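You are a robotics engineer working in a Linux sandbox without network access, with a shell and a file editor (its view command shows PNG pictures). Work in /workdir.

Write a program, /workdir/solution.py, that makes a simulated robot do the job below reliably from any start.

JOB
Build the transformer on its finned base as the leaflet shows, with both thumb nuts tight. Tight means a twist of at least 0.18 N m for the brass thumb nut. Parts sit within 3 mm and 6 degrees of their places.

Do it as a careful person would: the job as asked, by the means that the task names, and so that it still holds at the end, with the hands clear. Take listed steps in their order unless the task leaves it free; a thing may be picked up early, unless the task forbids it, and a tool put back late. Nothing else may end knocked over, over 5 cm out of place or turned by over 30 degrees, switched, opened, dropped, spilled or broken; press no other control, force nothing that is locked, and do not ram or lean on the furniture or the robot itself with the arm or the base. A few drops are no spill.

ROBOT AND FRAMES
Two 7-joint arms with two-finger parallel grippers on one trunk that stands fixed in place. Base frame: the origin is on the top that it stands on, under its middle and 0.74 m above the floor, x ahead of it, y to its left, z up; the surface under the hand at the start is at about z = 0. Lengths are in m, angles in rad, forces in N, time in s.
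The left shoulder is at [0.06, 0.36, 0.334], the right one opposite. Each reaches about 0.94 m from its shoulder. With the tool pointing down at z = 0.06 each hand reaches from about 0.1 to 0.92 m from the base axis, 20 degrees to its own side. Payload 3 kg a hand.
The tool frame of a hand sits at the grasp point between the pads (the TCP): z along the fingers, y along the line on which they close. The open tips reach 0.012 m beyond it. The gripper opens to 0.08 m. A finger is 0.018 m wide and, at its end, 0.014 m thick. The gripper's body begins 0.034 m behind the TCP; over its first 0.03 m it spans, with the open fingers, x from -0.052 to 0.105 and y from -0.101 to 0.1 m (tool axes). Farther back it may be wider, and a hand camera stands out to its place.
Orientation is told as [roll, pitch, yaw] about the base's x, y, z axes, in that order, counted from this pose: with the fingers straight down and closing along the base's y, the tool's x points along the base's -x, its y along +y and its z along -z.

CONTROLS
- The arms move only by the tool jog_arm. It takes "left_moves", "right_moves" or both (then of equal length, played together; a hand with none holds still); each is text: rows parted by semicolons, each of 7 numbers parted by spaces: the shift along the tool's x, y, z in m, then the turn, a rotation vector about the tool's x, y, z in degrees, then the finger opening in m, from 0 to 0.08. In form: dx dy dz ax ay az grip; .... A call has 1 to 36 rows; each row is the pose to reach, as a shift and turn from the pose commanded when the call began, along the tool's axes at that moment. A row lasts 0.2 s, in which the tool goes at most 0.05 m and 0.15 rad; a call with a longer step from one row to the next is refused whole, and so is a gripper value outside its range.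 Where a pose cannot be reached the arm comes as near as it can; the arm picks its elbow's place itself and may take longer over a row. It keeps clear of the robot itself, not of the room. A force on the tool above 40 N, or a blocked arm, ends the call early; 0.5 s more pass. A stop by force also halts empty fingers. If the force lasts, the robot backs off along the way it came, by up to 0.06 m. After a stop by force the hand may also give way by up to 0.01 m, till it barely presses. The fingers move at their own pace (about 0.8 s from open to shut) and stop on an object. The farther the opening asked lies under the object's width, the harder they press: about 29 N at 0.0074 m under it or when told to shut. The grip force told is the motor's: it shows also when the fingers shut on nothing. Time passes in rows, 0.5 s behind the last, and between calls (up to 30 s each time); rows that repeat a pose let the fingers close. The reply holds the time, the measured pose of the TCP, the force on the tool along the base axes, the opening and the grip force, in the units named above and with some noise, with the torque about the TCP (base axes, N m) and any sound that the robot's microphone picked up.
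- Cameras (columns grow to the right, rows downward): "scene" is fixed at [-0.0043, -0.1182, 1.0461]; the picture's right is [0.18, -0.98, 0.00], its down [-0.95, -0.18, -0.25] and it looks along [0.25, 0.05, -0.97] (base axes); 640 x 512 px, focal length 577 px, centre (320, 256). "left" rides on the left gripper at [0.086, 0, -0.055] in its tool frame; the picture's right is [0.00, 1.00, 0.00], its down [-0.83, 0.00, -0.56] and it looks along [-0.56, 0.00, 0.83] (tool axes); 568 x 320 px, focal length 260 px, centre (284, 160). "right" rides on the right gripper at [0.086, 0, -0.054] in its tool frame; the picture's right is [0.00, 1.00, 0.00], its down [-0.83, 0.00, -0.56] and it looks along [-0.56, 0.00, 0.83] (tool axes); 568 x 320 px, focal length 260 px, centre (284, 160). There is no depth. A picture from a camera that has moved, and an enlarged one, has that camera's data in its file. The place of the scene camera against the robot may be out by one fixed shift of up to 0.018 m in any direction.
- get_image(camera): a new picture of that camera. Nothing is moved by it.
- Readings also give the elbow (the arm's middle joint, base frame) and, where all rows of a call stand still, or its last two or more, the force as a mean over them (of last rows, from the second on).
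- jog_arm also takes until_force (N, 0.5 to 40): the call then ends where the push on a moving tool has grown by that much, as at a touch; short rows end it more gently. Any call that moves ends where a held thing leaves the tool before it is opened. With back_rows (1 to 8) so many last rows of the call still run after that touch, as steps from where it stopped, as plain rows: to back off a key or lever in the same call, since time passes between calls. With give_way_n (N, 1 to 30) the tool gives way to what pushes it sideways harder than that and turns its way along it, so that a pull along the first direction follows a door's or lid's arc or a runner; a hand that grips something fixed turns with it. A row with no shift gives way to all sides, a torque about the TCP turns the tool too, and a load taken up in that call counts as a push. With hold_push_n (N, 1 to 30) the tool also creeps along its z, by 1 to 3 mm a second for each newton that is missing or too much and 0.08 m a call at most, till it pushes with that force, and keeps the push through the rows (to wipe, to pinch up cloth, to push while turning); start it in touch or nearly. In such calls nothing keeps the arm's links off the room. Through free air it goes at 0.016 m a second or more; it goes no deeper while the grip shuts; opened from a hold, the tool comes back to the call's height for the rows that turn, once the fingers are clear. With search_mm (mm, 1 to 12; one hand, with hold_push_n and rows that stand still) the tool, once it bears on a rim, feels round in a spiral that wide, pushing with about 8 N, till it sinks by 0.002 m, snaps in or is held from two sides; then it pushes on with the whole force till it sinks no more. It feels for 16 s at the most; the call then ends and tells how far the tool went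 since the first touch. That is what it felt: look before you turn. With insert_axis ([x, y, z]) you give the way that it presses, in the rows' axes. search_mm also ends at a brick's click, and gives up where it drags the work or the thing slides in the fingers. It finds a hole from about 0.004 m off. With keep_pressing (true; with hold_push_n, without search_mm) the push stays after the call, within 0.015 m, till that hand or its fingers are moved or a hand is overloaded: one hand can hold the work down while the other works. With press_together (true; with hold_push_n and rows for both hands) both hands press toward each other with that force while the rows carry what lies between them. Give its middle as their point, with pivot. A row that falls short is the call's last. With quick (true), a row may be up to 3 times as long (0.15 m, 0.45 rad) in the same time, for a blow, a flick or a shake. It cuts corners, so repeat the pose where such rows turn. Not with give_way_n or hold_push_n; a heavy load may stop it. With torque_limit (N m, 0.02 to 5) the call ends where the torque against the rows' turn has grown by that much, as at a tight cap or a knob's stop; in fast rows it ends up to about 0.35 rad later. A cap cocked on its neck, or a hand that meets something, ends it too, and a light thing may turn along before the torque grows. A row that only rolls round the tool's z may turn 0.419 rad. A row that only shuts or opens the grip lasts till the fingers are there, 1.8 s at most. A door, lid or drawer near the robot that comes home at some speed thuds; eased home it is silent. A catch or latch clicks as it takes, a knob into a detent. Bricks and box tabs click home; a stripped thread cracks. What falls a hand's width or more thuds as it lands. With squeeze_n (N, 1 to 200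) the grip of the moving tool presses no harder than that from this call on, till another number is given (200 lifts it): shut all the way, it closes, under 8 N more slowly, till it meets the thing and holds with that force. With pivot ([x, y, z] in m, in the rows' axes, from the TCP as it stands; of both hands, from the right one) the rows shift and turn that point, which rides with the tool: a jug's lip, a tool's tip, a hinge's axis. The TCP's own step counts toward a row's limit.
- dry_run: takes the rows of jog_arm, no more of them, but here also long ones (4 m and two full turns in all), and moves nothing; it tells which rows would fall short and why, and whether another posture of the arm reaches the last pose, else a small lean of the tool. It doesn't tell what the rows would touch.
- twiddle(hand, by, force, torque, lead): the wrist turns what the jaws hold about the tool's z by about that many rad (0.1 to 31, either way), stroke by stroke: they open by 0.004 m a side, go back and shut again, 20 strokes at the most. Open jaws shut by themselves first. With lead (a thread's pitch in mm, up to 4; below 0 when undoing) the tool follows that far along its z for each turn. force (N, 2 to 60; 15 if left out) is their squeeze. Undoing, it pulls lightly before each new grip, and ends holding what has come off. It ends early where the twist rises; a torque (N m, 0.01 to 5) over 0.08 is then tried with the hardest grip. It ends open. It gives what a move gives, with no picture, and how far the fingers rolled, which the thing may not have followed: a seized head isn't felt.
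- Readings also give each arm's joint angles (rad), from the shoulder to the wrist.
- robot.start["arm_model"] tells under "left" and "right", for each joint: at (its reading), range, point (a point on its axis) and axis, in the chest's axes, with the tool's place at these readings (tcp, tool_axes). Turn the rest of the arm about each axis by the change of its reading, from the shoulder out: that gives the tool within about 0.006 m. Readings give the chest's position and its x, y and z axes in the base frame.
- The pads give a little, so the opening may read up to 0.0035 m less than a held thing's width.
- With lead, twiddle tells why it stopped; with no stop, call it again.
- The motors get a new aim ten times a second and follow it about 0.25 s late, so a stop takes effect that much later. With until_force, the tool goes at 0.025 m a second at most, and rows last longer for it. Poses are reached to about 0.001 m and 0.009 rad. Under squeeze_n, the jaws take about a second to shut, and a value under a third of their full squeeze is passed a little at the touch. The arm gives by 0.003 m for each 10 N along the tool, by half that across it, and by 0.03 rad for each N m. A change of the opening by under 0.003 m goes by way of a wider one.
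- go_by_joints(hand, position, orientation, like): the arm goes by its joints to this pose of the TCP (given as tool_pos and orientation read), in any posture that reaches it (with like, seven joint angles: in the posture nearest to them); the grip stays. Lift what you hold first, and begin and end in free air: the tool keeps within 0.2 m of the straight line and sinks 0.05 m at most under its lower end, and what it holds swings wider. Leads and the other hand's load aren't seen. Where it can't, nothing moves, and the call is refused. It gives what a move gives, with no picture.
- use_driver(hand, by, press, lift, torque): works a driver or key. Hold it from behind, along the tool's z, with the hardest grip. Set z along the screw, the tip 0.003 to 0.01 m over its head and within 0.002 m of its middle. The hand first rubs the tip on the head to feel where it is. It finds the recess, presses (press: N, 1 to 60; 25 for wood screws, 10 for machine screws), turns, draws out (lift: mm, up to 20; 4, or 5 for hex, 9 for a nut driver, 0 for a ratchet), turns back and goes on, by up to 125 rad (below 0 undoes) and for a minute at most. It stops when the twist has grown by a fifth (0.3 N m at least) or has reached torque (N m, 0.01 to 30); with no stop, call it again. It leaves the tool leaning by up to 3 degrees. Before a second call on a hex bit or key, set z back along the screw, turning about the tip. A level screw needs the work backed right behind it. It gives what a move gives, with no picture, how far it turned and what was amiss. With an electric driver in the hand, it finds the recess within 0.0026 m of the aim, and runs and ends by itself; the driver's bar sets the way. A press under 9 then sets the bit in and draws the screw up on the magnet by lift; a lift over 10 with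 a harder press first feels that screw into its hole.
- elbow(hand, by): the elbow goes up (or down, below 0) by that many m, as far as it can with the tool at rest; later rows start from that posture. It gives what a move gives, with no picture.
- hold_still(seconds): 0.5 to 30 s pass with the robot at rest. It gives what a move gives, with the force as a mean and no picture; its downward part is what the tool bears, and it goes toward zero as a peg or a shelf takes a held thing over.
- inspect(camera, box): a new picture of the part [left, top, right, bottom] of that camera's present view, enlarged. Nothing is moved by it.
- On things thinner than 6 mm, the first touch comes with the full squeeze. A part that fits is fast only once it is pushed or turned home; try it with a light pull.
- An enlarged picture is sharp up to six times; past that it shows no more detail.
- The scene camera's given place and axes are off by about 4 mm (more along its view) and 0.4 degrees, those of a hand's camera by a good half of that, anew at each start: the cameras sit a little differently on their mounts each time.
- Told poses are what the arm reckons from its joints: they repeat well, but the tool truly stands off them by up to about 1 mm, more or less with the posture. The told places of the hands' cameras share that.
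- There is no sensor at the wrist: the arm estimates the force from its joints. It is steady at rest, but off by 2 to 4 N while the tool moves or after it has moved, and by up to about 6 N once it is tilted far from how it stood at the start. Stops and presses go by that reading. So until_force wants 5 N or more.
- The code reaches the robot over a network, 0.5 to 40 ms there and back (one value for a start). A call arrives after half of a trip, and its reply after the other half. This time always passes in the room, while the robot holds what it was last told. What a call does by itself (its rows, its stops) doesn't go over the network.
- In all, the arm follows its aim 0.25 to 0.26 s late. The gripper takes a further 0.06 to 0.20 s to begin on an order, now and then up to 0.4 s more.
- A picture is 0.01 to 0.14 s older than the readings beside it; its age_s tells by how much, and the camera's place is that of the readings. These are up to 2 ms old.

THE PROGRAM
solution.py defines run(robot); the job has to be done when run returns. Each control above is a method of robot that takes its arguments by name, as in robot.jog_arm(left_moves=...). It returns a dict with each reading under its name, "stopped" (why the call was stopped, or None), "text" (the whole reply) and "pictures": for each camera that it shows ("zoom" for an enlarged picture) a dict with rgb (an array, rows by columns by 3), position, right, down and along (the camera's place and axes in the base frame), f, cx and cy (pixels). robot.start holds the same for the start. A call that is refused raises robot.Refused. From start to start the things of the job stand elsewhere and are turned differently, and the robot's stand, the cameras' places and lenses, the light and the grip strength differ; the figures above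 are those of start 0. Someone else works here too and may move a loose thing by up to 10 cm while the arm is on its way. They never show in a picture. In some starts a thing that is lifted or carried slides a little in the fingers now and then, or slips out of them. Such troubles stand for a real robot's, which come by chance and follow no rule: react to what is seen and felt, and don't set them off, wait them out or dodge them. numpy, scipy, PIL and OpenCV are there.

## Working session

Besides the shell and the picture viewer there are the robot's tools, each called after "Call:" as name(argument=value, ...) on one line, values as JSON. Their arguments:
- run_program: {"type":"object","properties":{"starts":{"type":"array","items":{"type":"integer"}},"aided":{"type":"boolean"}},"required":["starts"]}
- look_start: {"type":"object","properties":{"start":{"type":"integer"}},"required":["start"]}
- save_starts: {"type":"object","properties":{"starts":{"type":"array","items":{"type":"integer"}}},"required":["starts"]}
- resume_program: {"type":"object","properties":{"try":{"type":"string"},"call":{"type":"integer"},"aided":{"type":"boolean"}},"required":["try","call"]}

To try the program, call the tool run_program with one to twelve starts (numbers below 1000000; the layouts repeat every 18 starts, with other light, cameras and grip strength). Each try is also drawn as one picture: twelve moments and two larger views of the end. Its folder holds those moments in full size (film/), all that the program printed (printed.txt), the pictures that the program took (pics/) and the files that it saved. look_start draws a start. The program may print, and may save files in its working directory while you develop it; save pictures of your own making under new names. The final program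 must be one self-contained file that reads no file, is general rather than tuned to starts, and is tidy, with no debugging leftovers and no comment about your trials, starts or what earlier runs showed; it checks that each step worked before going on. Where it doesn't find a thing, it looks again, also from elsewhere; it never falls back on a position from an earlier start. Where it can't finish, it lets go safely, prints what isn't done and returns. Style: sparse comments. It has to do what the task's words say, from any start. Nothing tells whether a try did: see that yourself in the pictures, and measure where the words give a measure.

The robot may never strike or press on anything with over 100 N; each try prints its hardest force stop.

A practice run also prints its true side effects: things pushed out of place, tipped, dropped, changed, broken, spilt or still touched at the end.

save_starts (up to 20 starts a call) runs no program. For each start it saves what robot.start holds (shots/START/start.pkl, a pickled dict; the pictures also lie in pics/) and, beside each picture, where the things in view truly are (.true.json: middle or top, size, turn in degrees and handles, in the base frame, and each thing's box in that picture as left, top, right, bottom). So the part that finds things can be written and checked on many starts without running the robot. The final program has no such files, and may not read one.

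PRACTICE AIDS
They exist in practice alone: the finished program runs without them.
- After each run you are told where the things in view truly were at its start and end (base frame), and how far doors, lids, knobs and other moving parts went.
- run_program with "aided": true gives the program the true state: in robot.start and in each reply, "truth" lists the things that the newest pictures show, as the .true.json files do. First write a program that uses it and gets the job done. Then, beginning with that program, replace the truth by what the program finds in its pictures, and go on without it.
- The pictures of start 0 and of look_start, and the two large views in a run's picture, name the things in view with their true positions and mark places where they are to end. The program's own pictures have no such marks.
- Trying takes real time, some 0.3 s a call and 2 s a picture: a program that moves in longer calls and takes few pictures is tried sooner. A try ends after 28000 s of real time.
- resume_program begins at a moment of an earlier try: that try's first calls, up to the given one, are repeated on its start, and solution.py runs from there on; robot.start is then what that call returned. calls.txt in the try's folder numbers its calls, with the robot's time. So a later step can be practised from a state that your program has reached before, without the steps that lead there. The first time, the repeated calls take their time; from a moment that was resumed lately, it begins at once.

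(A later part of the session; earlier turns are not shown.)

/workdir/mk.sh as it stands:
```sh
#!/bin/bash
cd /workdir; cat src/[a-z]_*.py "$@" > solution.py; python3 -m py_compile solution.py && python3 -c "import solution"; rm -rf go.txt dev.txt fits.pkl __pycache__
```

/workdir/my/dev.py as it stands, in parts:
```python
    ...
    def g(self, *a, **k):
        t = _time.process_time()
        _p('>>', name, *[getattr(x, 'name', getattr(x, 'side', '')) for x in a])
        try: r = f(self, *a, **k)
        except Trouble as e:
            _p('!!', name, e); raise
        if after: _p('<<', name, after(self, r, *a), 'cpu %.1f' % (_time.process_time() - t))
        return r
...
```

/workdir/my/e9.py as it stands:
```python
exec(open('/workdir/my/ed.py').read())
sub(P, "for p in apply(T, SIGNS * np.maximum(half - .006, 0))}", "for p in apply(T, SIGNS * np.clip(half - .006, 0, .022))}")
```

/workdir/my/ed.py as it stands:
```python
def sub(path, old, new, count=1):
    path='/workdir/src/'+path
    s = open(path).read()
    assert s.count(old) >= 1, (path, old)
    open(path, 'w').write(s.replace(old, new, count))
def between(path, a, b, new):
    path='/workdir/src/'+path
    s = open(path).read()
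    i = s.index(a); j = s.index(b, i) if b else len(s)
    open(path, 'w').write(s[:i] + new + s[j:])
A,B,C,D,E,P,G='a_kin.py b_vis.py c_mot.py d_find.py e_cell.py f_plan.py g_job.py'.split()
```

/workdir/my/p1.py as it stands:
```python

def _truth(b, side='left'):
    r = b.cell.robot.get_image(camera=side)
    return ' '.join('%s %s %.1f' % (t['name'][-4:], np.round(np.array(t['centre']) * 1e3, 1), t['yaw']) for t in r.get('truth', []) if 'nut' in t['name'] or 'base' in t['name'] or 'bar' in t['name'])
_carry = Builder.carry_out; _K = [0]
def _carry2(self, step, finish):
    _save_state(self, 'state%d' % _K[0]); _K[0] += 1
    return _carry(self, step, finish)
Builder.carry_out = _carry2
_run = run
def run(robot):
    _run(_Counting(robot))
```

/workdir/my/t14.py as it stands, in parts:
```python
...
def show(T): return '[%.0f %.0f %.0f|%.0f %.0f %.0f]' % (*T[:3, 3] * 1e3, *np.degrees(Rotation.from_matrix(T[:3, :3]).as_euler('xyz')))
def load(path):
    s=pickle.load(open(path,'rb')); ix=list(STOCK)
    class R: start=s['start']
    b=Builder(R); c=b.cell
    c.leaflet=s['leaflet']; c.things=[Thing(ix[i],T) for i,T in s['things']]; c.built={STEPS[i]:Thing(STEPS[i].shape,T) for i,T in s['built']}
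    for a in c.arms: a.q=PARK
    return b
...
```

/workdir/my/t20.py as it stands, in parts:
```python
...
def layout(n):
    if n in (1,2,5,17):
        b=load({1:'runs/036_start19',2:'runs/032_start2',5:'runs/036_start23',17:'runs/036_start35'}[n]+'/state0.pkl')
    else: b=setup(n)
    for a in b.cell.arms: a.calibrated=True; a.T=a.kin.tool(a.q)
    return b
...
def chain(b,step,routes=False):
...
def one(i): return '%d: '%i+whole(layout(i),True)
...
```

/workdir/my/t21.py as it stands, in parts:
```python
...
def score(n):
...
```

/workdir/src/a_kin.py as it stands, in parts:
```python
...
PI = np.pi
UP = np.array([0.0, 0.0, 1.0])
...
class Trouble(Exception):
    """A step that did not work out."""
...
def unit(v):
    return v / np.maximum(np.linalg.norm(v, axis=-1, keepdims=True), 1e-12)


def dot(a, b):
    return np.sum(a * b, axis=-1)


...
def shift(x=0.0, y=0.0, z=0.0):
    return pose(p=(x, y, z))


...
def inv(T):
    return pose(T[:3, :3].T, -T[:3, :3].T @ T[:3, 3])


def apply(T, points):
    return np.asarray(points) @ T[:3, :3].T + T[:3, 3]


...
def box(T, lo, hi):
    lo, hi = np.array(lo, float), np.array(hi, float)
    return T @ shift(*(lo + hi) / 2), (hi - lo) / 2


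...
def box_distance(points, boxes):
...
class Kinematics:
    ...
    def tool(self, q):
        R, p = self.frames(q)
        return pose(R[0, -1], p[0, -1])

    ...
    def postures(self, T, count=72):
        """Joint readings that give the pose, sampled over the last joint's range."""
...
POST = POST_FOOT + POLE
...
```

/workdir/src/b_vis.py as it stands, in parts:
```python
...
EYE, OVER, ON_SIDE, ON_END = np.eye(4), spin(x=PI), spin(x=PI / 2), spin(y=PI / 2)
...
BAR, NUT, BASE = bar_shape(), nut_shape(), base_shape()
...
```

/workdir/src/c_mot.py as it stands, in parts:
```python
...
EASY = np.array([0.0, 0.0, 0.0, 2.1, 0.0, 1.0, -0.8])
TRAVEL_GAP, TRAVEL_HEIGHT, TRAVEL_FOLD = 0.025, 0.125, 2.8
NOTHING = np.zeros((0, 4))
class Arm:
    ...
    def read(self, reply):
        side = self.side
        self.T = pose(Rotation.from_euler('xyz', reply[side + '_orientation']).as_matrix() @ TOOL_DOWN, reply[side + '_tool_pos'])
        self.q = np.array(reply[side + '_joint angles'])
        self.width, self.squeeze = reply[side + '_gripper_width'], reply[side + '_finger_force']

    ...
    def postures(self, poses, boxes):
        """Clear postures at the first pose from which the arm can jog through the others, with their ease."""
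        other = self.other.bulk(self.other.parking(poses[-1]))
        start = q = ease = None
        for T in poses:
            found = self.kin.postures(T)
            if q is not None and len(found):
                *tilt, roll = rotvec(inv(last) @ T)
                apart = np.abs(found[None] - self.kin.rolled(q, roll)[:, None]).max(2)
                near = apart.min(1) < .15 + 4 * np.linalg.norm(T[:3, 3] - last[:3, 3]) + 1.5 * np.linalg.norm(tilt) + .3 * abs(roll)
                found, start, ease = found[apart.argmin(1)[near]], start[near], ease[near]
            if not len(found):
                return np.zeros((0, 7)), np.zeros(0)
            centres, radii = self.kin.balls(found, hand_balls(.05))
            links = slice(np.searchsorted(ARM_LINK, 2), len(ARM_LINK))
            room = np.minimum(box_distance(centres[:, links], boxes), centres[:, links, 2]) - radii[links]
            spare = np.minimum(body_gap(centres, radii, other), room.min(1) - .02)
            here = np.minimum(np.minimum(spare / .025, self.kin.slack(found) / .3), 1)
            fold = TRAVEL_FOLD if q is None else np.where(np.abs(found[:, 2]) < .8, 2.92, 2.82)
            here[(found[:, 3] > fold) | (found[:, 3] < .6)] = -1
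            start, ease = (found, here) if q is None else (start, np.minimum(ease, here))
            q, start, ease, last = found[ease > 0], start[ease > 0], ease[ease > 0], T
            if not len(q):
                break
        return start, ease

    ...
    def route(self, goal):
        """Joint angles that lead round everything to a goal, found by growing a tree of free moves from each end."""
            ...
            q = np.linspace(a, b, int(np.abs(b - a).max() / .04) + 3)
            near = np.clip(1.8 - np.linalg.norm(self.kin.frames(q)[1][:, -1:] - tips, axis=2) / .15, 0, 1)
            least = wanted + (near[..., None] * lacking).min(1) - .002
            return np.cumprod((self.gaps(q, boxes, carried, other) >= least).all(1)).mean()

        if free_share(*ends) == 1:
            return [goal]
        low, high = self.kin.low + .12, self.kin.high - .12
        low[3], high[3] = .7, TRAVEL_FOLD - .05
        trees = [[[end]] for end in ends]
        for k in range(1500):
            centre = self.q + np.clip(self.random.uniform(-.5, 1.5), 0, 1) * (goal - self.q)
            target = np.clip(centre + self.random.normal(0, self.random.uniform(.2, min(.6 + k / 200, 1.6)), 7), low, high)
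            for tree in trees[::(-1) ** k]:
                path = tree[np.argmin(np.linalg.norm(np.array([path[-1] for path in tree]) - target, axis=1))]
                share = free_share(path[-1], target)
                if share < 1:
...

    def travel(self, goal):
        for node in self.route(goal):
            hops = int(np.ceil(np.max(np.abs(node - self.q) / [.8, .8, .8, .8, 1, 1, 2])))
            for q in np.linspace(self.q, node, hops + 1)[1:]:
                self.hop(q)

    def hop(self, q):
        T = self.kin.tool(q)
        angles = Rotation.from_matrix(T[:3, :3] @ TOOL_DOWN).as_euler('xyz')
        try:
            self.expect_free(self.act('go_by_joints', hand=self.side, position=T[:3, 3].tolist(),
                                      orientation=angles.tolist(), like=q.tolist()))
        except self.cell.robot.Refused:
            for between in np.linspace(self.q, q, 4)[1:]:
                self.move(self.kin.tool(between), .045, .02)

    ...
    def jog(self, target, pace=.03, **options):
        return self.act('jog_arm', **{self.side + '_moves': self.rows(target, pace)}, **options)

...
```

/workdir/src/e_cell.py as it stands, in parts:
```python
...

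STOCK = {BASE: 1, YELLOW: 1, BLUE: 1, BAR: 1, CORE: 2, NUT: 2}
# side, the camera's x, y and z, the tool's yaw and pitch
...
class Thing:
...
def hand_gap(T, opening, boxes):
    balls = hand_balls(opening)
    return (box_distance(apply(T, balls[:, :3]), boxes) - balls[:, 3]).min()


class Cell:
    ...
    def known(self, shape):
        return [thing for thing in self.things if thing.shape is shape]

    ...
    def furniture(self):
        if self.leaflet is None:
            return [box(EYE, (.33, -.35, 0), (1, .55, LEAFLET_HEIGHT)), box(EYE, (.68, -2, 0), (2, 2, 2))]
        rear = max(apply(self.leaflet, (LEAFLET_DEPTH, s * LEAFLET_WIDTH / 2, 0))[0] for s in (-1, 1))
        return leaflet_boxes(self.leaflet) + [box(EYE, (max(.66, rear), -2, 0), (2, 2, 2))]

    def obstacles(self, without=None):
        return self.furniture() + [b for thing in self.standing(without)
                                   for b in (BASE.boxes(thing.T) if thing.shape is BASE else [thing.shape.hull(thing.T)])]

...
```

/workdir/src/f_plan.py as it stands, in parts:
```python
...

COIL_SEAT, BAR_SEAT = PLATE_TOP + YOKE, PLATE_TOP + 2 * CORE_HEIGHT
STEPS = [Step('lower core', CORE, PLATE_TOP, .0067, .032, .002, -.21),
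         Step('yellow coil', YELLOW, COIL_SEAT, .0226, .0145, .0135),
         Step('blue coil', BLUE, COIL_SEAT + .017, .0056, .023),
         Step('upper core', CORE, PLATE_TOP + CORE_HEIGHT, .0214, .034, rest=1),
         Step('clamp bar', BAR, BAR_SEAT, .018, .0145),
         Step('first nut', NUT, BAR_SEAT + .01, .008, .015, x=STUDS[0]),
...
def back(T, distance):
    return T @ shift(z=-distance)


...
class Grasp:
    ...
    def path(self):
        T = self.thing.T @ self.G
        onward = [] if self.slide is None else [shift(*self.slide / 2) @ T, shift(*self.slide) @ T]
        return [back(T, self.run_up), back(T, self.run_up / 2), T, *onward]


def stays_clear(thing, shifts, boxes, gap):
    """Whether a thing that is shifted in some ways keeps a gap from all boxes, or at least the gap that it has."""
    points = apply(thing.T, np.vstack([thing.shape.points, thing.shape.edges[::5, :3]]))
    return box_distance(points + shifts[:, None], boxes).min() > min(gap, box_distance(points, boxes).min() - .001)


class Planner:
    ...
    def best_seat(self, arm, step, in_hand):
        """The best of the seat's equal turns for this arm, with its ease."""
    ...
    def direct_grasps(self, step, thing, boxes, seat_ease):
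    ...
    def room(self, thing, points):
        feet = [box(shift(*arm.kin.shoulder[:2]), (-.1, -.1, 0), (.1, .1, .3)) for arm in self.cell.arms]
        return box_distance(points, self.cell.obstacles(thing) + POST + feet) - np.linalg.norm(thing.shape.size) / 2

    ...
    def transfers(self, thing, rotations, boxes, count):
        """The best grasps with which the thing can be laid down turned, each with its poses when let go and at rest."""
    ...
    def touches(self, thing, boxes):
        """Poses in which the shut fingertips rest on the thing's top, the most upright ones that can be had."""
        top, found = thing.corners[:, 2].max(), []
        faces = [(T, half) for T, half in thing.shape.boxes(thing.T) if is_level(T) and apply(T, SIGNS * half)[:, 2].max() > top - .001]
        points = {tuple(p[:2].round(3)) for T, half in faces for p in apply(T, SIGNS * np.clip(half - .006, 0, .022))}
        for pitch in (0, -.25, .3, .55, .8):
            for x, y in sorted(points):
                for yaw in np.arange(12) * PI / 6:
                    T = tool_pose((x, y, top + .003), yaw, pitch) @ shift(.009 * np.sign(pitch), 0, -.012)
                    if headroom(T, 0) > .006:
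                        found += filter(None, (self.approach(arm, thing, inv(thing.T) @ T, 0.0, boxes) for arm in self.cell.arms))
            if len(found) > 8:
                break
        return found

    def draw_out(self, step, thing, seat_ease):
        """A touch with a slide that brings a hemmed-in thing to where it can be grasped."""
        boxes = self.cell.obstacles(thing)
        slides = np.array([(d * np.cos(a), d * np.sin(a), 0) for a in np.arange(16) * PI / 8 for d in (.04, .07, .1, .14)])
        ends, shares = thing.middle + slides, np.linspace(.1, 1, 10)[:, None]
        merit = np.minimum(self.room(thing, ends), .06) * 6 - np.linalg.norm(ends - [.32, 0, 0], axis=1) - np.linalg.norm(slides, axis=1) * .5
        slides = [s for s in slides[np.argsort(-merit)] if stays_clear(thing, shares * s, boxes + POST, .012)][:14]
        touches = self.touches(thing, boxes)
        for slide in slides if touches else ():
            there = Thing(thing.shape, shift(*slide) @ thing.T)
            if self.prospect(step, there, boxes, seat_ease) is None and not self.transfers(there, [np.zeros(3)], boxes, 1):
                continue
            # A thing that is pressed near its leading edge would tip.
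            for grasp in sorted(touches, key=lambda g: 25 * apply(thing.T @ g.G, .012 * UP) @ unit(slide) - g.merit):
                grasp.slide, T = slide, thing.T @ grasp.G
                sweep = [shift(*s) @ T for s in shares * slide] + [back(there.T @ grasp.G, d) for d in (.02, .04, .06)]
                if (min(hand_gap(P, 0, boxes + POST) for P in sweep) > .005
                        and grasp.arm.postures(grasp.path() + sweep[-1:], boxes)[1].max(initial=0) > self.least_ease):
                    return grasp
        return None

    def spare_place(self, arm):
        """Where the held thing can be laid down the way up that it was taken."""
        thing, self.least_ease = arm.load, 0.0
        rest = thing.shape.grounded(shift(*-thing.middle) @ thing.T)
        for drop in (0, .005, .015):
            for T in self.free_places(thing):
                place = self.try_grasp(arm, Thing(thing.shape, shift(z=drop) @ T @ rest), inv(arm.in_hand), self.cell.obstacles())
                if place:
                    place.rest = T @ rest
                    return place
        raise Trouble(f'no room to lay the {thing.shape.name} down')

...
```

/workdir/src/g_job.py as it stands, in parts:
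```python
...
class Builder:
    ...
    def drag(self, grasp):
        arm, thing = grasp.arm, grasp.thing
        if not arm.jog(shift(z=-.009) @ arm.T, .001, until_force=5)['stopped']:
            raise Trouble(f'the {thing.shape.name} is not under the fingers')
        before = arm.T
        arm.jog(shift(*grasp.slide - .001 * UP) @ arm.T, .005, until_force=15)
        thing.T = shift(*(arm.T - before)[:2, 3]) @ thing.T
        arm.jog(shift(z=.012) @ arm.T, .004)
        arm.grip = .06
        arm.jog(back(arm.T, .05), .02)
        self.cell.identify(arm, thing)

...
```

```bash
cd /workdir && cat > /tmp/e1.py <<'E'
exec(open('my/ed.py').read())
sub(E,"box(EYE, (.68, -2, 0), (2, 2, 2))]","box(EYE, (WALL + .01, -2, 0), (2, 2, 2))]")
sub(E,"box(EYE, (max(.66, rear), -2, 0), (2, 2, 2))]","box(EYE, (max(WALL, rear - .01), -2, 0), (2, 2, 2))]")
sub(E,"STOCK = {BASE","WALL = 0.59     # the back panel stands behind this line, and behind the leaflet\nSTOCK = {BASE")
sub(C,"TRAVEL_GAP, TRAVEL_HEIGHT, TRAVEL_FOLD = 0.025, 0.125, 2.8","TRAVEL_GAP, TRAVEL_HEIGHT, TRAVEL_FOLD, LEAST_WRIST_BEND = 0.025, 0.125, 2.8, 0.2\nHOP = np.array([.8, .8, .8, .8, 1, 1, 2])")
sub(C,"here[(found[:, 3] > fold) | (found[:, 3] < .6)] = -1","here[(found[:, 3] > fold) | (found[:, 3] < .6) | (found[:, 5] < LEAST_WRIST_BEND)] = -1")
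sub(C,"low[3], high[3] = .7, TRAVEL_FOLD - .05","low[3], high[3], low[5] = .7, TRAVEL_FOLD - .05, LEAST_WRIST_BEND + .1")
between(C,"    def travel(self, goal):","    def hop(self, q):",'''    def travel(self, goal):
        """Follows a route in short hops, and plans anew if the arm takes another posture on the way."""
        for _ in range(3):
            nodes = [self.q, *self.route(goal)]
            stops = [q for a, b in zip(nodes, nodes[1:]) for q in np.linspace(a, b, int(np.max(np.abs(b - a) / HOP)) + 2)[1:]]
            for q in stops[:-1]:
                self.hop(q)
                if np.abs(self.q - q).max() > .35:
                    break
            else:
                return self.hop(goal)
        raise Trouble(f'the {self.side} arm strays from its way')

''')
sub(G,'''        before = arm.T
        arm.jog(shift(*grasp.slide - .001 * UP) @ arm.T, .005, until_force=15)
''','''        before = shift(z=-.002) @ arm.T
        arm.jog(before, .001)
        arm.jog(shift(*grasp.slide) @ before, .005, until_force=18)
''')
E
python3 /tmp/e1.py && ./mk.sh my/dev.py my/p1.py && sed -n '/^def setup/,/^def chain/p' my/t5.py && ls runs/038_start53 && grep -n -i "plan\|!!" runs/038_start53/dev.txt | tail -30 | cut -c1-250
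```

```text
def setup(i):
    class R: start=pickle.load(open(f'shots/{i}/start.pkl','rb'))
    b=Builder(R); c=b.cell
    for t in json.load(open(f'shots/{i}/pics/000_scene.true.json'))['things']:
        T=flat(*t['centre'][:2],np.radians(t['yaw']))
        if t['name']=='leaflet': c.leaflet=T@spin(z=PI/2)@shift(-.0965); continue
        sh={'transformer base':BASE,'ferrite core':CORE,'clamp bar':BAR,'brass thumb nut':NUT}.get(t['name']) or (YELLOW if t['size'][2]<.02 else BLUE)
        c.things.append(Thing(sh,T@sh.rests[1 if t['tilt'] else 0]))
    for a in c.arms: a.q=PARK
    return b
def chain(b,step):
calls.txt
dev.txt
film
film.png
fits.pkl
go.txt
ov_001.jpg
ov_002.jpg
ov_003.jpg
ov_004.jpg
ov_005.jpg
ov_006.jpg
ov_007.jpg
ov_008.jpg
ov_009.jpg
ov_010.jpg
ov_011.jpg
ov_012.jpg
ov_013.jpg
ov_014.jpg
ov_015.jpg
ov_016.jpg
ov_017.jpg
ov_018.jpg
ov_019.jpg
ov_020.jpg
ov_021.jpg
ov_022.jpg
ov_023.jpg
ov_024.jpg
ov_025.jpg
ov_026.jpg
ov_027.jpg
ov_028.jpg
ov_029.jpg
ov_030.jpg
ov_031.jpg
ov_032.jpg
ov_033.jpg
ov_034.jpg
ov_035.jpg
ov_036.jpg
ov_037.jpg
ov_038.jpg
ov_039.jpg
ov_040.jpg
ov_041.jpg
ov_042.jpg
ov_043.jpg
ov_044.jpg
ov_045.jpg
ov_046.jpg
ov_047.jpg
ov_048.jpg
ov_049.jpg
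ov_050.jpg
ov_051.jpg
ov_052.jpg
ov_053.jpg
ov_054.jpg
ov_055.jpg
ov_056.jpg
ov_057.jpg
ov_058.jpg
ov_059.jpg
ov_060.jpg
ov_061.jpg
ov_062.jpg
ov_063.jpg
ov_064.jpg
ov_065.jpg
ov_066.jpg
ov_067.jpg
ov_068.jpg
ov_069.jpg
ov_070.jpg
ov_071.jpg
ov_072.jpg
ov_073.jpg
ov_074.jpg
ov_075.jpg
ov_076.jpg
ov_077.jpg
ov_078.jpg
ov_079.jpg
ov_080.jpg
ov_081.jpg
ov_082.jpg
ov_083.jpg
ov_084.jpg
ov_085.jpg
ov_086.jpg
ov_087.jpg
ov_088.jpg
ov_089.jpg
ov_090.jpg
ov_091.jpg
ov_092.jpg
ov_093.jpg
ov_094.jpg
ov_095.jpg
ov_096.jpg
ov_097.jpg
ov_098.jpg
ov_099.jpg
ov_100.jpg
ov_101.jpg
ov_102.jpg
ov_103.jpg
ov_104.jpg
ov_105.jpg
ov_106.jpg
ov_107.jpg
ov_108.jpg
ov_109.jpg
ov_110.jpg
ov_111.jpg
ov_112.jpg
ov_113.jpg
pics
printed.txt
solution.py
state0.pkl
state1.pkl
state2.pkl
state3.pkl
state4.pkl
144:[151 215s] << plan ('left', '[501.4 402.2 0.0|0.0 -0.0 4.1]', 'tool', '[501.4 402.2 14.5|0.0 0.0 -85.9]', 0.14, 2.0, 'least', 0.4, None, ('[440.0 350.0 0.0|0.0 -0.0 49.1]', 'tool', '[440.0 350.0 14.5|0.0 0.0 -40.9]')) cpu 1.4
156:[161 231s] !! pick the left arm was stopped: stopped in row 8 (left hand): the held thing left the tool; the commanded pose is now the measured one
161:[165 234s] >> plan yellow coil
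162:[165 234s] << plan ('left', '[424.9 382.5 0.0|0.0 -0.0 10.3]', 'tool', '[424.9 382.5 14.5|-0.0 -0.0 -169.7]', 0.14, 2.0, 'least', 0.4, None, ('[400.0 350.0 0.0|0.0 -0.0 100.3]', 'tool', '[400.0 350.0 14.5|-0.0 0.0 -79.7]')) cpu 1.0
175:[175 246s] !! lay_down a pose is beyond the left arm
176:[175 246s] !! pick a pose is beyond the left arm
187:[184 256s] >> plan yellow coil
188:[184 256s] << plan ('right', '[399.8 350.5 0.0|0.0 -0.0 10.5]', 'tool', '[386.5 348.0 14.5|0.0 -0.0 10.5]', 0.14, 3.26, 'least', 0.4, None, None) cpu 0.1
219:[214 301s] >> plan blue coil
220:[214 301s] << plan ('right', '[302.0 201.2 0.0|0.0 -0.0 93.6]', 'tool', '[302.0 201.2 23.0|0.0 -0.0 93.6]', 0.14, 3.51, 'least', 0.4, None, None) cpu 0.2
262:[239 327s] >> plan upper core
263:[239 327s] << plan ('right', '[310.6 -128.6 32.5|-180.0 0.0 81.8]', 'tool', '[310.6 -128.6 34.0|-0.0 -0.0 -98.2]', 0.14, 3.35, 'least', 0.4, None, None) cpu 0.1
294:[265 362s] >> plan clamp bar
295:[265 362s] !! plan no way to take hold of it
298:[267 393s] >> plan clamp bar
299:[267 393s] !! plan no way to take hold of it
302:[269 425s] >> plan clamp bar
303:[269 425s] !! plan no way to take hold of it
306:[271 456s] >> plan clamp bar
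307:[271 456s] !! plan no way to take hold of it
310:[273 487s] >> plan clamp bar
311:[273 487s] !! plan no way to take hold of it
314:[275 518s] >> plan clamp bar
315:[275 518s] !! plan no way to take hold of it
318:[277 548s] >> plan clamp bar
319:[277 548s] !! plan no way to take hold of it
322:[279 580s] >> plan clamp bar
323:[279 580s] !! plan no way to take hold of it
326:[281 610s] >> plan clamp bar
327:[281 610s] !! plan no way to take hold of it
```

```bash
cd /workdir && export OMP_NUM_THREADS=1 && timeout 570 python3 my/t20.py 2>&1 | cut -c1-700
```

```text
0: r3.1/2/3 | r2.0/2([262 293 14|0 0 140] -> [400 350 14|0 0 -175])l3.2/2/2 | l3.5/1/1 | l3.5/1/1 | r1.3/1([217 -516 17|0 32 -24] -> [280 50 17|0 32 -24])l3.3/4/2 | l3.0/1/1 | l1.8/1([324 -415 16|0 -14 -126] -> [280 50 16|-0 -14 99])l3.5/2/1 38s
1: r2.0/2([189 60 23|0 0 -163] -> [240 100 23|0 0 -163])l3.3/3/1 | l3.5/1/1 | l3.5/2/1 | l3.4/2/1 | l3.5/1/1 | l3.5/1/1 | l2.8/2/2 10s
2: r1.8/2([400 299 23|-0 0 -82] -> [520 -300 23|-0 0 -37])r3.5/2/2 | r3.5/1/1 | r2.0/1([209 272 17|-0 -14 109] -> [200 150 17|-0 -14 109])r3.5/1/1 | r3.5/3/2 | r1.3/2([360 31 17|-0 32 -4] -> [365 -350 17|-0 32 -4])l3.2/2/4 | l3.3/2/3 | l3.5/2/2 29s
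3: l1.2/1(turn)l3.3/3/3 | r1.5!0.15/2(drag [137 236 34|0 -14 150] by [0.1 0.1])r1.8/2([230 355 16|0 -14 167] -> [400 350 16|-0 -14 -13])r3.5/2/1 | r3.5/1/1 | l2.0/4([215 -165 23|0 0 92] -> [400 -350 23|0 0 -133])r3.1/2/3 | r1.6!0.15/1(drag [330 37 25|0 0 120] by [-0.1 -0.1])l1.6/3([237 -84 14|0 0 -86] -> [400 -350 14|0 0 -41])r3.1/2/2 | l1.8/3([338 -203 14|0 0 126] -> [280 -100 14|0 0 126])r3.1/3/3 | l2.7/2/3 120s
4: l2.7/2/2 | r1.9/1([210 54 14|0 0 176] -> [280 50 14|0 0 176])l3.3/2/1 | r2.1/2([311 280 17|0 0 -123] -> [320 100 17|0 0 -78])l3.3/3/2 | l3.1/1/1 | l1.4/2([488 -270 17|0 -26 -31] -> [280 100 17|0 -26 104])l3.3/1/1 | l3.5/1/1 | l3.5/1/2 21s
5: r3.2/2/2 | r3.3/3/2 | r2.8/1/1 | r3.5/1/1 | r3.5/1/1 | l1.8/2([285 -222 15|-0 0 -90] -> [320 -0 14|-0 0 -90])r3.3/1/2 | l1.7/2([312 -395 15|0 0 -150] -> [324 3 14|0 0 -150])r3.3/1/1 34s
```

```bash
cd /workdir && sed -n 160,188p runs/038_start53/dev.txt | cut -c1-330; cat runs/038_start53/printed.txt | tail -20
```

```text
[165 234s]   recognise#60 yellow coil [427. 386.  17.] [424.9 382.5 1.1|-0.1 0.0 10.3]
[165 234s] >> plan yellow coil
[165 234s] << plan ('left', '[424.9 382.5 0.0|0.0 -0.0 10.3]', 'tool', '[424.9 382.5 14.5|-0.0 -0.0 -169.7]', 0.14, 2.0, 'least', 0.4, None, ('[400.0 350.0 0.0|0.0 -0.0 100.3]', 'tool', '[400.0 350.0 14.5|-0.0 0.0 -79.7]')) cpu 1.0
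[165 234s] >> reach_for 
[168 237s]   recognise#61 yellow coil [425. 383.   9.] [425.2 382.5 0.7|-0.0 -0.0 10.4]
[168 237s]   fit#62 refit yellow coil share 0.84 n 240 d [0.3 -0.0 0.7|-0.0 -0.0 0.1] 
[169 239s] left jog_arm move<reach_for  p [425.4 382.8  49.7] err [0.2 0.3 0.2|0.3 -0.2 0.0] w 75.9 ff 0.1 F [0.3 1.4 0.6] q [-1.57  0.8   1.2   2.67 -1.45  0.75 -2.06]  
[170 239s]   fit#63 refit yellow coil share 0.99 n 212 d [0.1 0.1 1.1|-0.1 0.2 -0.1] 
[171 240s] left jog_arm move<reach_for  p [425.5 382.3  32.6] err [0.3 -0.4 0.1|-0.1 -0.1 0.1] w 75.9 ff 0.0 F [-0.4  0.   0.4] q [-1.51  0.83  1.13  2.64 -1.5   0.73 -2.03]  
[172 242s] left jog_arm feel_to<reach_for {'until_force': 8} p [425.3 383.   14.5] err [0.1 0.3 -0.0|-0.1 -0.1 0.1] w 75.9 ff 0.1 F [-2.2  0.7  1.7] q [-1.46  0.87  1.06  2.62 -1.57  0.72 -2.  ]  
[172 242s] >> pick 
[173 244s] left jog_arm set_grip<grab {'squeeze_n': 200} p [425.3 383.1  14.5] err [0.0 0.1 0.0|-0.0 0.4 -0.0] w 52.2 ff 24.0 F [-1.   0.2  2. ] q [-1.46  0.87  1.06  2.61 -1.55  0.73 -2.01]  
[174 246s] left jog_arm pick<g  p [425.1 383.7 155. ] err [-0.8 0.2 0.5|0.1 -0.1 -0.0] w 52.2 ff 23.8 F [-0.1  1.1 -0.5] q [-1.94  0.8   1.71  2.74 -1.09  0.93 -2.27]  
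[175 246s]   fit#64 check_load yellow coil share 0.97 n 192 d [0.1 0.3 1.1|-0.1 -0.4 0.1] 
[175 246s] >> lay_down 
[175 246s] !! lay_down a pose is beyond the left arm
[175 246s] !! pick a pose is beyond the left arm
[175 246s] >> recover yellow coil 
[176 247s] left jog_arm recover<g  p [425.2 383.6 169.5] err [0.1 -0.1 -0.5|-0.1 -0.0 0.0] w 52.2 ff 24.2 F [ 1.1  1.5 -0.7] q [-1.98  0.82  1.77  2.73 -1.06  0.97 -2.29]  
[177 247s] >> lay_down 
[179 248s]   fit#65 check_load yellow coil share 0.94 n 192 d [0.0 -0.0 -0.0|0.0 -0.1 -0.0] 
[180 250s] left jog_arm move<lay_down  p [400.8 350.4  30.8] err [0.6 0.7 0.4|0.0 -0.3 0.2] w 52.2 ff 24.4 F [-1.3 -0.2  1. ] q [-1.61  1.07  1.22  2.71 -1.66  0.98 -1.92]  
[181 253s] left jog_arm lay_down<g {'until_force': 6} p [399.9 350.6  14.3] err [-0.9 0.2 0.3|-0.0 0.1 0.1] w 52.2 ff 24.2 F [-0.4 -0.4  1.6] q [-1.57  1.09  1.16  2.69 -1.71  0.96 -1.9 ] stopped in row 10 (left hand): the force on the tool changed by as much as was asked; the commanded pose now l 
[182 254s] left jog_arm set_grip<let_go  p [399.9 350.6  14.2] err [0.0 0.0 -0.1|0.0 0.0 0.0] w 66.2 ff 0.0 F [-0.1 -0.5  1.8] q [-1.57  1.09  1.16  2.69 -1.71  0.96 -1.9 ]  
[183 256s] left jog_arm lay_down<g  p [400.6 350.6 164.5] err [0.0 -0.1 0.3|0.0 0.0 -0.1] w 66.2 ff 0.0 F [0.8 1.4 0.5] q [-1.91  1.06  1.75  2.79 -1.21  1.15 -2.1 ]  
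[184 256s]   recognise#66 yellow coil [400. 350.   9.] [399.8 350.5 0.9|-0.0 0.1 10.5]
[184 256s]   fit#67 refit yellow coil share 0.87 n 240 d [-0.1 0.5 0.9|-0.0 0.1 0.2] 
[184 256s] >> plan yellow coil
[184 256s] << plan ('right', '[399.8 350.5 0.0|0.0 -0.0 10.5]', 'tool', '[386.5 348.0 14.5|0.0 -0.0 10.5]', 0.14, 3.26, 'least', 0.4, None, None) cpu 0.1
yellow coil: the yellow coil is not where it was
yellow coil: the left arm was stopped: stopped (left hand): the held thing left the tool; the commanded pose is now the measured one
yellow coil: the left arm was stopped: stopped in row 8 (left hand): the held thing left the tool; the commanded pose is now the measured one
yellow coil: a pose is beyond the left arm
clamp bar: no way to take hold of it
clamp bar: no way to take hold of it
clamp bar: no way to take hold of it
clamp bar: no way to take hold of it
clamp bar: no way to take hold of it
clamp bar: no way to take hold of it
clamp bar: no way to take hold of it
clamp bar: no way to take hold of it
clamp bar: no way to take hold of it
Stopped because it took too many tries. Not done: seat the clamp bar, put on the first nut, tighten the second nut, tighten the first nut.
```

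```bash
cd /workdir && export OMP_NUM_THREADS=1 && cat > my/t22.py <<'E'
exec(open("my/t20.py").read().rsplit("if __name__",1)[0])
import cProfile,pstats
b=load('runs/038_start53/state4.pkl'); c=b.cell
for a in c.arms: a.calibrated=True; a.T=a.kin.tool(a.q)
print([(t.shape.name,show(t.T)) for t in c.things], show(c.leaflet))
pr=cProfile.Profile(); pr.enable()
try: print(chain(b,STEPS[4],True))
except Trouble as e: print(e)
pr.disable(); pstats.Stats(pr).sort_stats('cumtime').print_stats(22)
E
(timeout 560 python3 my/t20.py 6 7 8 9 10 11 > /tmp/t20a.txt 2>&1 &) ; timeout 500 python3 my/t22.py | cut -c1-400
```

```text
[('base', '[263 56 -1|-0 0 14]'), ('nut', '[313 -228 0|-0 0 0]'), ('nut', '[208 -113 0|0 -0 -0]'), ('clamp bar', '[113 -252 0|0 -0 171]')] [470 -46 0|0 0 19]
no way to take hold of it
         16271310 function calls (16270040 primitive calls) in 70.874 seconds

   Ordered by: cumulative time
   List reduced from 239 to 22 due to restriction <22>

   ncalls  tottime  percall  cumtime  percall filename:lineno(function)
        1    0.000    0.000   70.874   70.874 <string>:16(chain)
        1    0.000    0.000   70.874   70.874 <string>:1381(plan)
     1716    0.269    0.000   65.059    0.038 <string>:1220(approach)
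     5152    0.924    0.000   54.051    0.010 <string>:564(postures)
        2    0.001    0.001   36.325   18.162 <string>:1348(draw_out)
        2    0.023    0.012   35.731   17.865 <string>:1333(touches)
     1440    0.020    0.000   35.549    0.025 <string>:1343(<genexpr>)
        3    0.001    0.000   33.929   11.310 <string>:1323(relay)
        6    0.011    0.002   33.925    5.654 <string>:1286(transfers)
      852    0.075    0.000   33.325    0.039 <string>:1235(try_grasp)
     1260    0.004    0.000   32.879    0.026 <string>:1295(<genexpr>)
    24506   11.883    0.000   30.484    0.001 <string>:81(box_distance)
     4504    1.221    0.000   21.759    0.005 <string>:217(body_gap)
  1145808   17.592    0.000   17.592    0.000 {method 'reduce' of 'numpy.ufunc' objects}
     6090    3.739    0.001   13.454    0.002 <string>:164(postures)
    22520    8.771    0.000   11.450    0.001 <string>:212(ball_gap)
    13728    0.098    0.000   11.178    0.001 <string>:944(hand_gap)
   459380    0.452    0.000   10.711    0.000 {method 'max' of 'numpy.ndarray' objects}
   574344    1.793    0.000   10.408    0.000 <string>:24(dot)
```

View /workdir/runs/038_start53/film.png

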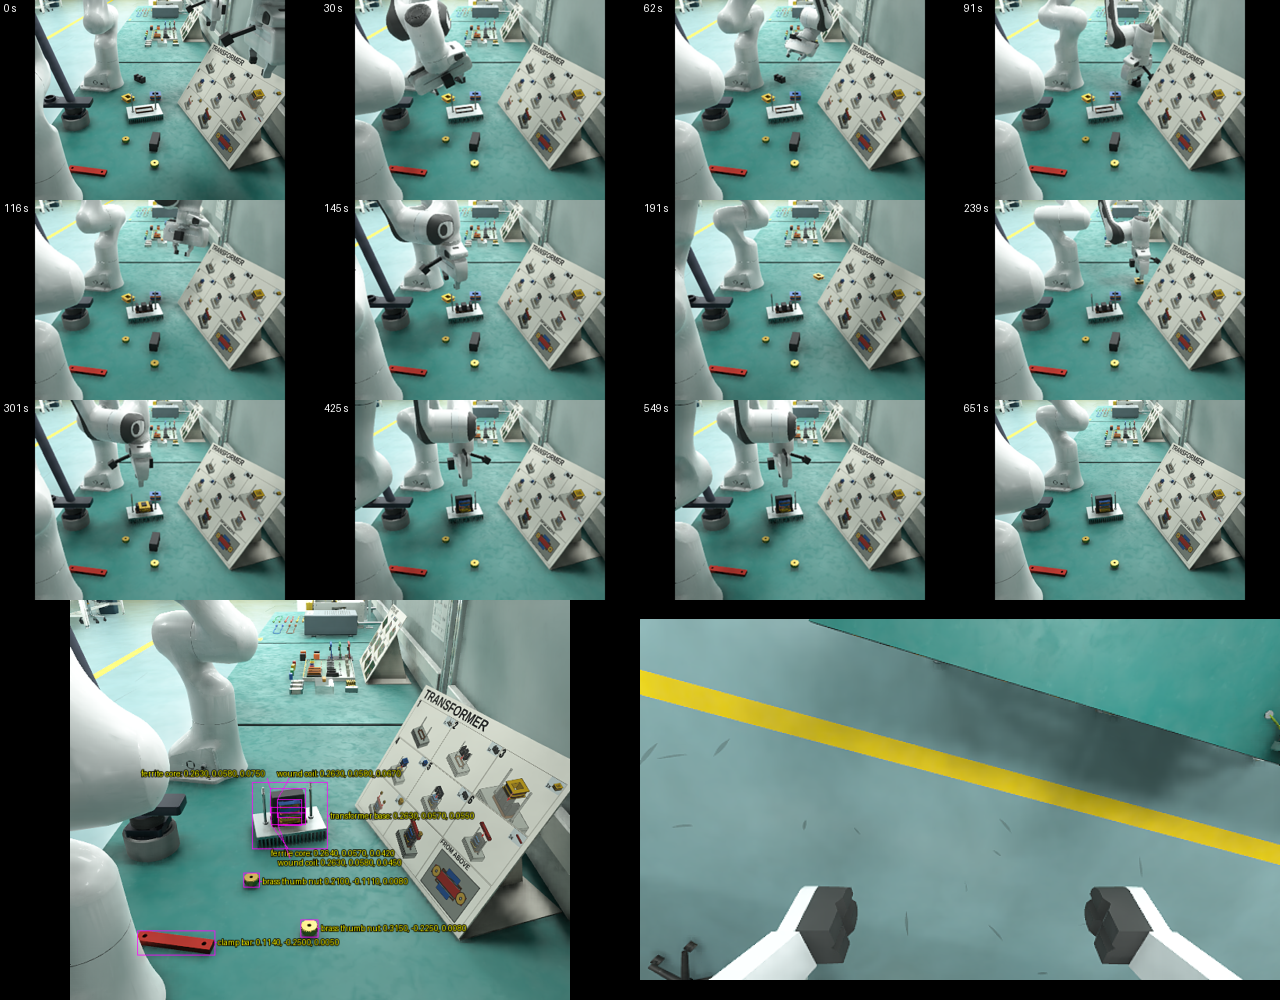

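```bash
cd /workdir && export OMP_NUM_THREADS=1 && cat > /tmp/e2.py <<'E'
exec(open('my/ed.py').read())
between(A,"def box_distance(points, boxes):","# ---------------------------------------------------------------- arm model",'''def box_distance(points, boxes):
    frames, halves = (np.array(column) for column in zip(*boxes))
    axes = frames[:, :3, :3].transpose(2, 0, 1)
    d = np.abs(axes @ np.reshape(points, (-1, 3)).T - dot(axes, frames[:, :3, 3])[..., None]) - halves.T[..., None]
    distance = np.sqrt((np.maximum(d, 0) ** 2).sum(0)) + np.minimum(d.max(0), 0)
    return distance.min(0).reshape(np.shape(points)[:-1])


''')
E
python3 /tmp/e2.py && cat my/t18.py | head -30; cat > my/t23.py <<'E'
exec(open("my/t21.py").read().rsplit("if __name__",1)[0])
def case(n):
    b=load('runs/038_start53/state4.pkl'); c=b.cell
    for a in c.arms: a.calibrated=True; a.T=a.kin.tool(a.q)
    return b,c,c.known(BAR)[0]
t=time.time(); print(score(0)); print(time.time()-t)
E
python3 my/t23.py | cut -c1-330; cat /tmp/t20a.txt | cut -c1-700
```

```text
exec(open('my/t14.py').read().split("if __name__")[0])
def parts(centres, radii, other):
    link = np.r_[ARM_LINK, np.full(len(radii) - len(ARM_LINK), 7)]
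    forearm = np.zeros(len(link), bool)
    forearm[np.flatnonzero(link == 4)[:3]] = True
    pairs = [(link >= 4, link == -1, .033), (link >= 4, link == 0, .03), (link >= 5, link == 1, .028), (link == 7, forearm, .025)]
    gaps = [ball_gap(centres[:, a], radii[a], centres[:, b], radii[b]) - margin for a, b, margin in pairs]
    moving = link >= 1
    gaps.append((box_distance(centres[:, moving], POST) - radii[moving]).min(1) - .004)
    gaps.append(ball_gap(centres[:, moving], radii[moving], other[0], other[1] + np.where(np.arange(len(other[1])) < 11, .034, .047)))
    return np.array(gaps).T
if __name__=='__main__':
  b=load('runs/036_start23/state0.pkl'); c=b.cell
  print(c.arms[0].kin.low,c.arms[0].kin.high)
  for step in (STEPS[0],STEPS[1],STEPS[4],STEPS[5],STEPS[6]):
   for a in c.arms:
    for seat in step.seats[::max(1,len(step.seats)//4)]:
        T0=c.base.T@seat@step.grasp
        for h in (step.high, step.high-.02, 0):
            T=shift(z=h)@T0
            q=a.kin.postures(T); 
            if not len(q): print(step.name,a.side,show(T@pose(TOOL_DOWN)),'none'); continue
            cen,r=a.kin.balls(q,hand_balls(.05)); g=parts(cen,r,a.other.bulk(PARK))
            k=np.minimum(g.min(1),a.kin.slack(q)/12).argmax()
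            print(step.name,a.side,show(T@pose(TOOL_DOWN)),len(q),q[k],g[k])
base[263 56 -1|-0 0 14] nut[313 -228 0|-0 0 0] nut[208 -113 0|0 -0 -0] clamp bar[113 -252 0|0 -0 171]
0.0166 left [160 -260 17|0 -26 -143] 0.8 hg 0.037 room 0.075 body 0.017 awk 1.14 w 0.053 [-2.45 -0.9  -2.5   1.99 -0.17  0.28 -1.22] [0.348 0.282 0.337 0.189 0.126 0.017]
0.0158 right [160 -260 17|-0 52 37] 0.8 hg 0.043 room 0.036 body 0.016 awk 1.27 w 0.050 [ 1.39  0.42 -0.51  2.82  0.43  0.91 -0.27] [0.016 0.026 0.144 0.181 0.078 0.284]
0.0148 left [160 -260 17|-0 52 37] 0.8 hg 0.043 room 0.036 body 0.015 awk 1.27 w 0.050 [0.6  0.97 0.73 1.94 0.89 0.4  0.85] [0.3   0.251 0.343 0.173 0.095 0.015]
0.0118 right [160 -260 17|0 -26 -143] 0.8 hg 0.037 room 0.075 body 0.018 awk 1.14 w 0.053 [ 0.95  0.6  -0.31  2.62 -2.72 -0.43 -0.43] [0.018 0.049 0.136 0.157 0.133 0.294]
0.0113 right [160 -260 17|0 -26 -157] 0.55 hg 0.019 room 0.075 body 0.011 awk 1.14 w 0.041 [ 0.75  0.59 -0.24  2.64 -2.68 -0.42 -0.35] [0.011 0.048 0.133 0.158 0.139 0.331]
0.0107 right [160 -260 17|-0 52 23] 0.55 hg 0.038 room 0.030 body 0.011 awk 1.27 w 0.038 [0.44 0.35 0.15 2.86 0.14 0.83 0.05] [0.011 0.027 0.131 0.182 0.142 0.368]
0.0103 left [160 -260 17|0 -26 -157] 0.55 hg 0.019 room 0.075 body 0.010 awk 1.14 w 0.041 [ 0.67  0.93  0.68  1.91 -0.17  0.46 -1.46] [0.357 0.262 0.347 0.179 0.139 0.01 ]
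0.0097 left [160 -260 17|-0 52 23] 0.55 hg 0.038 room 0.030 body 0.010 awk 1.27 w 0.038 [1.11 0.83 0.13 1.78 1.14 0.91 0.69] [0.335 0.293 0.362 0.164 0.056 0.01 ]
0.0074 right [160 -260 17|0 -26 -171] 0.3 hg 0.013 room 0.075 body 0.007 awk 1.14 w 0.032 [ 0.75  0.59 -0.4   2.71 -2.36 -0.45 -0.59] [0.007 0.047 0.128 0.157 0.149 0.343]
0.0064 left [160 -260 17|0 -26 -171] 0.3 hg 0.013 room 0.075 body 0.006 awk 1.14 w 0.032 [ 0.7   0.94  0.66  1.83 -0.15  0.62 -1.7 ] [0.367 0.274 0.357 0.17  0.145 0.006]
6.50294828414917
```

```bash
cd /workdir && export OMP_NUM_THREADS=1 && cat > /tmp/e3.py <<'E'
exec(open('my/ed.py').read())
sub(P,"np.clip(half - .006, 0, .022)","np.clip(half - .006, 0, .047)")
E
python3 /tmp/e3.py && timeout 500 python3 my/t22.py | cut -c1-400 | head -32; cat /tmp/t20a.txt | cut -c1-700
```

```text
[('base', '[263 56 -1|-0 0 14]'), ('nut', '[313 -228 0|-0 0 0]'), ('nut', '[208 -113 0|0 -0 -0]'), ('clamp bar', '[113 -252 0|0 -0 171]')] [470 -46 0|0 0 19]
(<__main__.Thing object at 0x7f57fe5dab10>, 'r1.5!0.15/1(drag [162 -254 28|0 46 30] by [-0.04  0.09])r-0.1/1([122 -167 17|-0 52 -9] -> [447 -353 17|-0 52 81])r3.5/1/2')
         10429193 function calls (10427893 primitive calls) in 35.971 seconds

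   Ordered by: cumulative time
   List reduced from 325 to 22 due to restriction <22>

   ncalls  tottime  percall  cumtime  percall filename:lineno(function)
        1    0.000    0.000   35.971   35.971 <string>:16(chain)
        3    0.000    0.000   35.285   11.762 <string>:1380(plan)
     1299    0.127    0.000   32.582    0.025 <string>:1219(approach)
     3808    0.756    0.000   31.126    0.008 <string>:563(postures)
      907    0.069    0.000   22.570    0.025 <string>:1234(try_grasp)
        6    0.014    0.002   20.513    3.419 <string>:1285(transfers)
     1194    0.004    0.000   19.333    0.016 <string>:1294(<genexpr>)
        3    0.005    0.002   19.295    6.432 <string>:1322(relay)
        1    0.001    0.001   15.177   15.177 <string>:1347(draw_out)
     4078    0.992    0.000   12.316    0.003 <string>:216(body_gap)
        1    0.011    0.011   11.048   11.048 <string>:1332(touches)
      720    0.006    0.000   10.962    0.015 <string>:1342(<genexpr>)
     5033    2.710    0.001    9.897    0.002 <string>:163(postures)
    20390    6.618    0.000    8.990    0.000 <string>:211(ball_gap)
     7890    0.648    0.000    5.173    0.001 <string>:156(balls)
    20794    3.261    0.000    5.127    0.000 <string>:81(box_distance)
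     7940    1.820    0.000    3.709    0.000 <string>:132(frames)
   299462    3.414    0.000    3.414    0.000 {method 'reduce' of 'numpy.ufunc' objects}
        1    0.001    0.001    2.579    2.579 <string>:1310(best_place)
   127003    0.549    0.000    2.476    0.000 <string>:24(dot)
```

```bash
cd /workdir && export OMP_NUM_THREADS=1 && pkill -f my/t20.py; cat > /tmp/e4.py <<'E'
exec(open('my/ed.py').read())
between(P,"    def draw_out(self, step, thing, seat_ease):","    def spare_place(self, arm):",'''    def can_slide(self, grasp, slide, boxes):
        grasp.slide, T = slide, grasp.thing.T @ grasp.G
        sweep = [shift(*s) @ T for s in SHARES * slide] + [back(shift(*slide) @ T, d) for d in (.02, .04, .06)]
        return (min(hand_gap(P, 0, boxes + POST) for P in sweep) > .005
                and grasp.arm.postures(grasp.path() + sweep[-1:], boxes)[1].max(initial=0) > self.least_ease)

    def draw_out(self, step, thing, seat_ease):
        """A touch with a slide that brings a hemmed-in thing to where it can be grasped."""
        boxes = self.cell.obstacles(thing)
        slides = np.array([(d * np.cos(a), d * np.sin(a), 0) for a in np.arange(16) * PI / 8 for d in (.04, .08, .13)])
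        ends = thing.middle + slides
        merit = np.minimum(self.room(thing, ends), .04) * 3 - np.linalg.norm(ends - [.32, 0, 0], axis=1) - np.linalg.norm(slides, axis=1) * .5
        slides = [s for s in slides[np.argsort(-merit)] if stays_clear(thing, SHARES * s, boxes + POST, .012)][:20]
        touches, options = self.touches(thing, boxes), []
        for slide in slides:
            # A thing that is pressed near its leading edge would tip.
            touches.sort(key=lambda g: thing.shape.size[2] * 800 * apply(thing.T @ g.G, .012 * UP) @ unit(slide) - g.merit)
            grasp = next((grasp for grasp in touches[:16] if self.can_slide(grasp, slide, boxes)), None)
            if grasp:
                there = Thing(thing.shape, shift(*slide) @ thing.T)
                onward = [*self.direct_grasps(step, there, boxes, seat_ease)] or [g for g, _, _ in self.transfers(there, [np.zeros(3)], boxes, 1)]
                options += [(g.merit + grasp.merit - 3 * np.linalg.norm(slide), grasp, slide) for g in onward[:1]]
            if len(options) > 4:
                break
        _, grasp, slide = max(options, key=lambda option: option[0], default=(0, None, None))
        if grasp:
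            grasp.slide = slide
        return grasp

''')
sub(P,"COIL_SEAT, BAR_SEAT =","SHARES = np.linspace(.1, 1, 10)[:, None]\nCOIL_SEAT, BAR_SEAT =")
E
python3 /tmp/e4.py; (timeout 300 python3 my/t22.py | cut -c1-400 | head -3) & timeout 200 python3 -X faulthandler -c "
import faulthandler; faulthandler.dump_traceback_later(150,exit=True)
exec(open('my/t20.py').read().rsplit('if __name__',1)[0]); print(one(6))"; wait
```

```text
[('base', '[263 56 -1|-0 0 14]'), ('nut', '[313 -228 0|-0 0 0]'), ('nut', '[208 -113 0|0 -0 -0]'), ('clamp bar', '[113 -252 0|0 -0 171]')] [470 -46 0|0 0 19]
(<__main__.Thing object at 0x7fd34b10ed70>, 'r1.5!0.15/1(drag [161 -253 28|0 46 60] by [0.   0.13])l3.0/2/3')
         9138777 function calls (9137267 primitive calls) in 21.040 secondsTimeout (0:02:30)!
Thread 0x00007fa241710780 (most recent call first):
  File "<string>", line 136 in <genexpr>
  File "<string>", line 136 in frames
  File "<string>", line 158 in balls
  File "<string>", line 553 in bulk
  File "<string>", line 565 in postures
  File "<string>", line 1229 in approach
  File "<string>", line 1243 in try_grasp
  File "<string>", line 1314 in best_place
  File "<string>", line 1328 in relay
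  File "<string>", line 1402 in plan
  File "<string>", line 19 in chain
  File "<string>", line 40 in whole
  File "<string>", line 44 in one
  File "<string>", line 3 in <module>
```

```bash
cd /workdir && export OMP_NUM_THREADS=1 && cat > my/t24.py <<'E'
exec(open("my/t20.py").read().rsplit("if __name__",1)[0])
n=int(sys.argv[1]); b=layout(n); c=b.cell
print([(t.shape.name,show(t.T)) for t in c.things], show(c.leaflet), c.furniture()[-1][0][0,3]-c.furniture()[-1][1][0])
for step in STEPS:
    print(step.name,[round(b.planner.best_seat(a,step,inv(step.grasp))[1],2) for a in c.arms],flush=True)
for step in STEPS:
    t=time.time()
    th,s=chain(b,step,False); c.things.remove(th); c.built[step]=Thing(step.shape,step.seat); print(step.name,s,round(time.time()-t),flush=True)
E
timeout 100 python3 my/t24.py 6 | cut -c1-600
```

```text
[('base', '[259 139 0|0 0 -84]'), ('core', '[349 -4 0|0 0 116]'), ('yellow coil', '[148 137 0|0 0 117]'), ('blue coil', '[126 231 0|0 0 -68]'), ('core', '[307 -179 32|180 0 -90]'), ('clamp bar', '[137 -158 0|0 0 87]'), ('nut', '[262 -13 0|0 0 81]'), ('nut', '[379 -263 0|0 0 130]')] [412 25 0|0 0 1] 0.5981503079344214
lower core [0, np.float64(1.0)]
yellow coil [0, np.float64(1.0)]
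blue coil [0, np.float64(1.0)]
upper core [0, np.float64(1.0)]
clamp bar [0, np.float64(1.0)]
first nut [np.float64(0.14), np.float64(1.0)]
second nut [0, np.float64(1.0)]
lower core r3.0 0
yellow coil r2.6 0
blue coil r1.4([130 221 17|-0 -14 112] -> [324 340 17|-0 -14 112])r3.3 5
upper core l2.0([307 -179 23|0 0 90] -> [320 -150 23|0 0 135])r2.6 2
```

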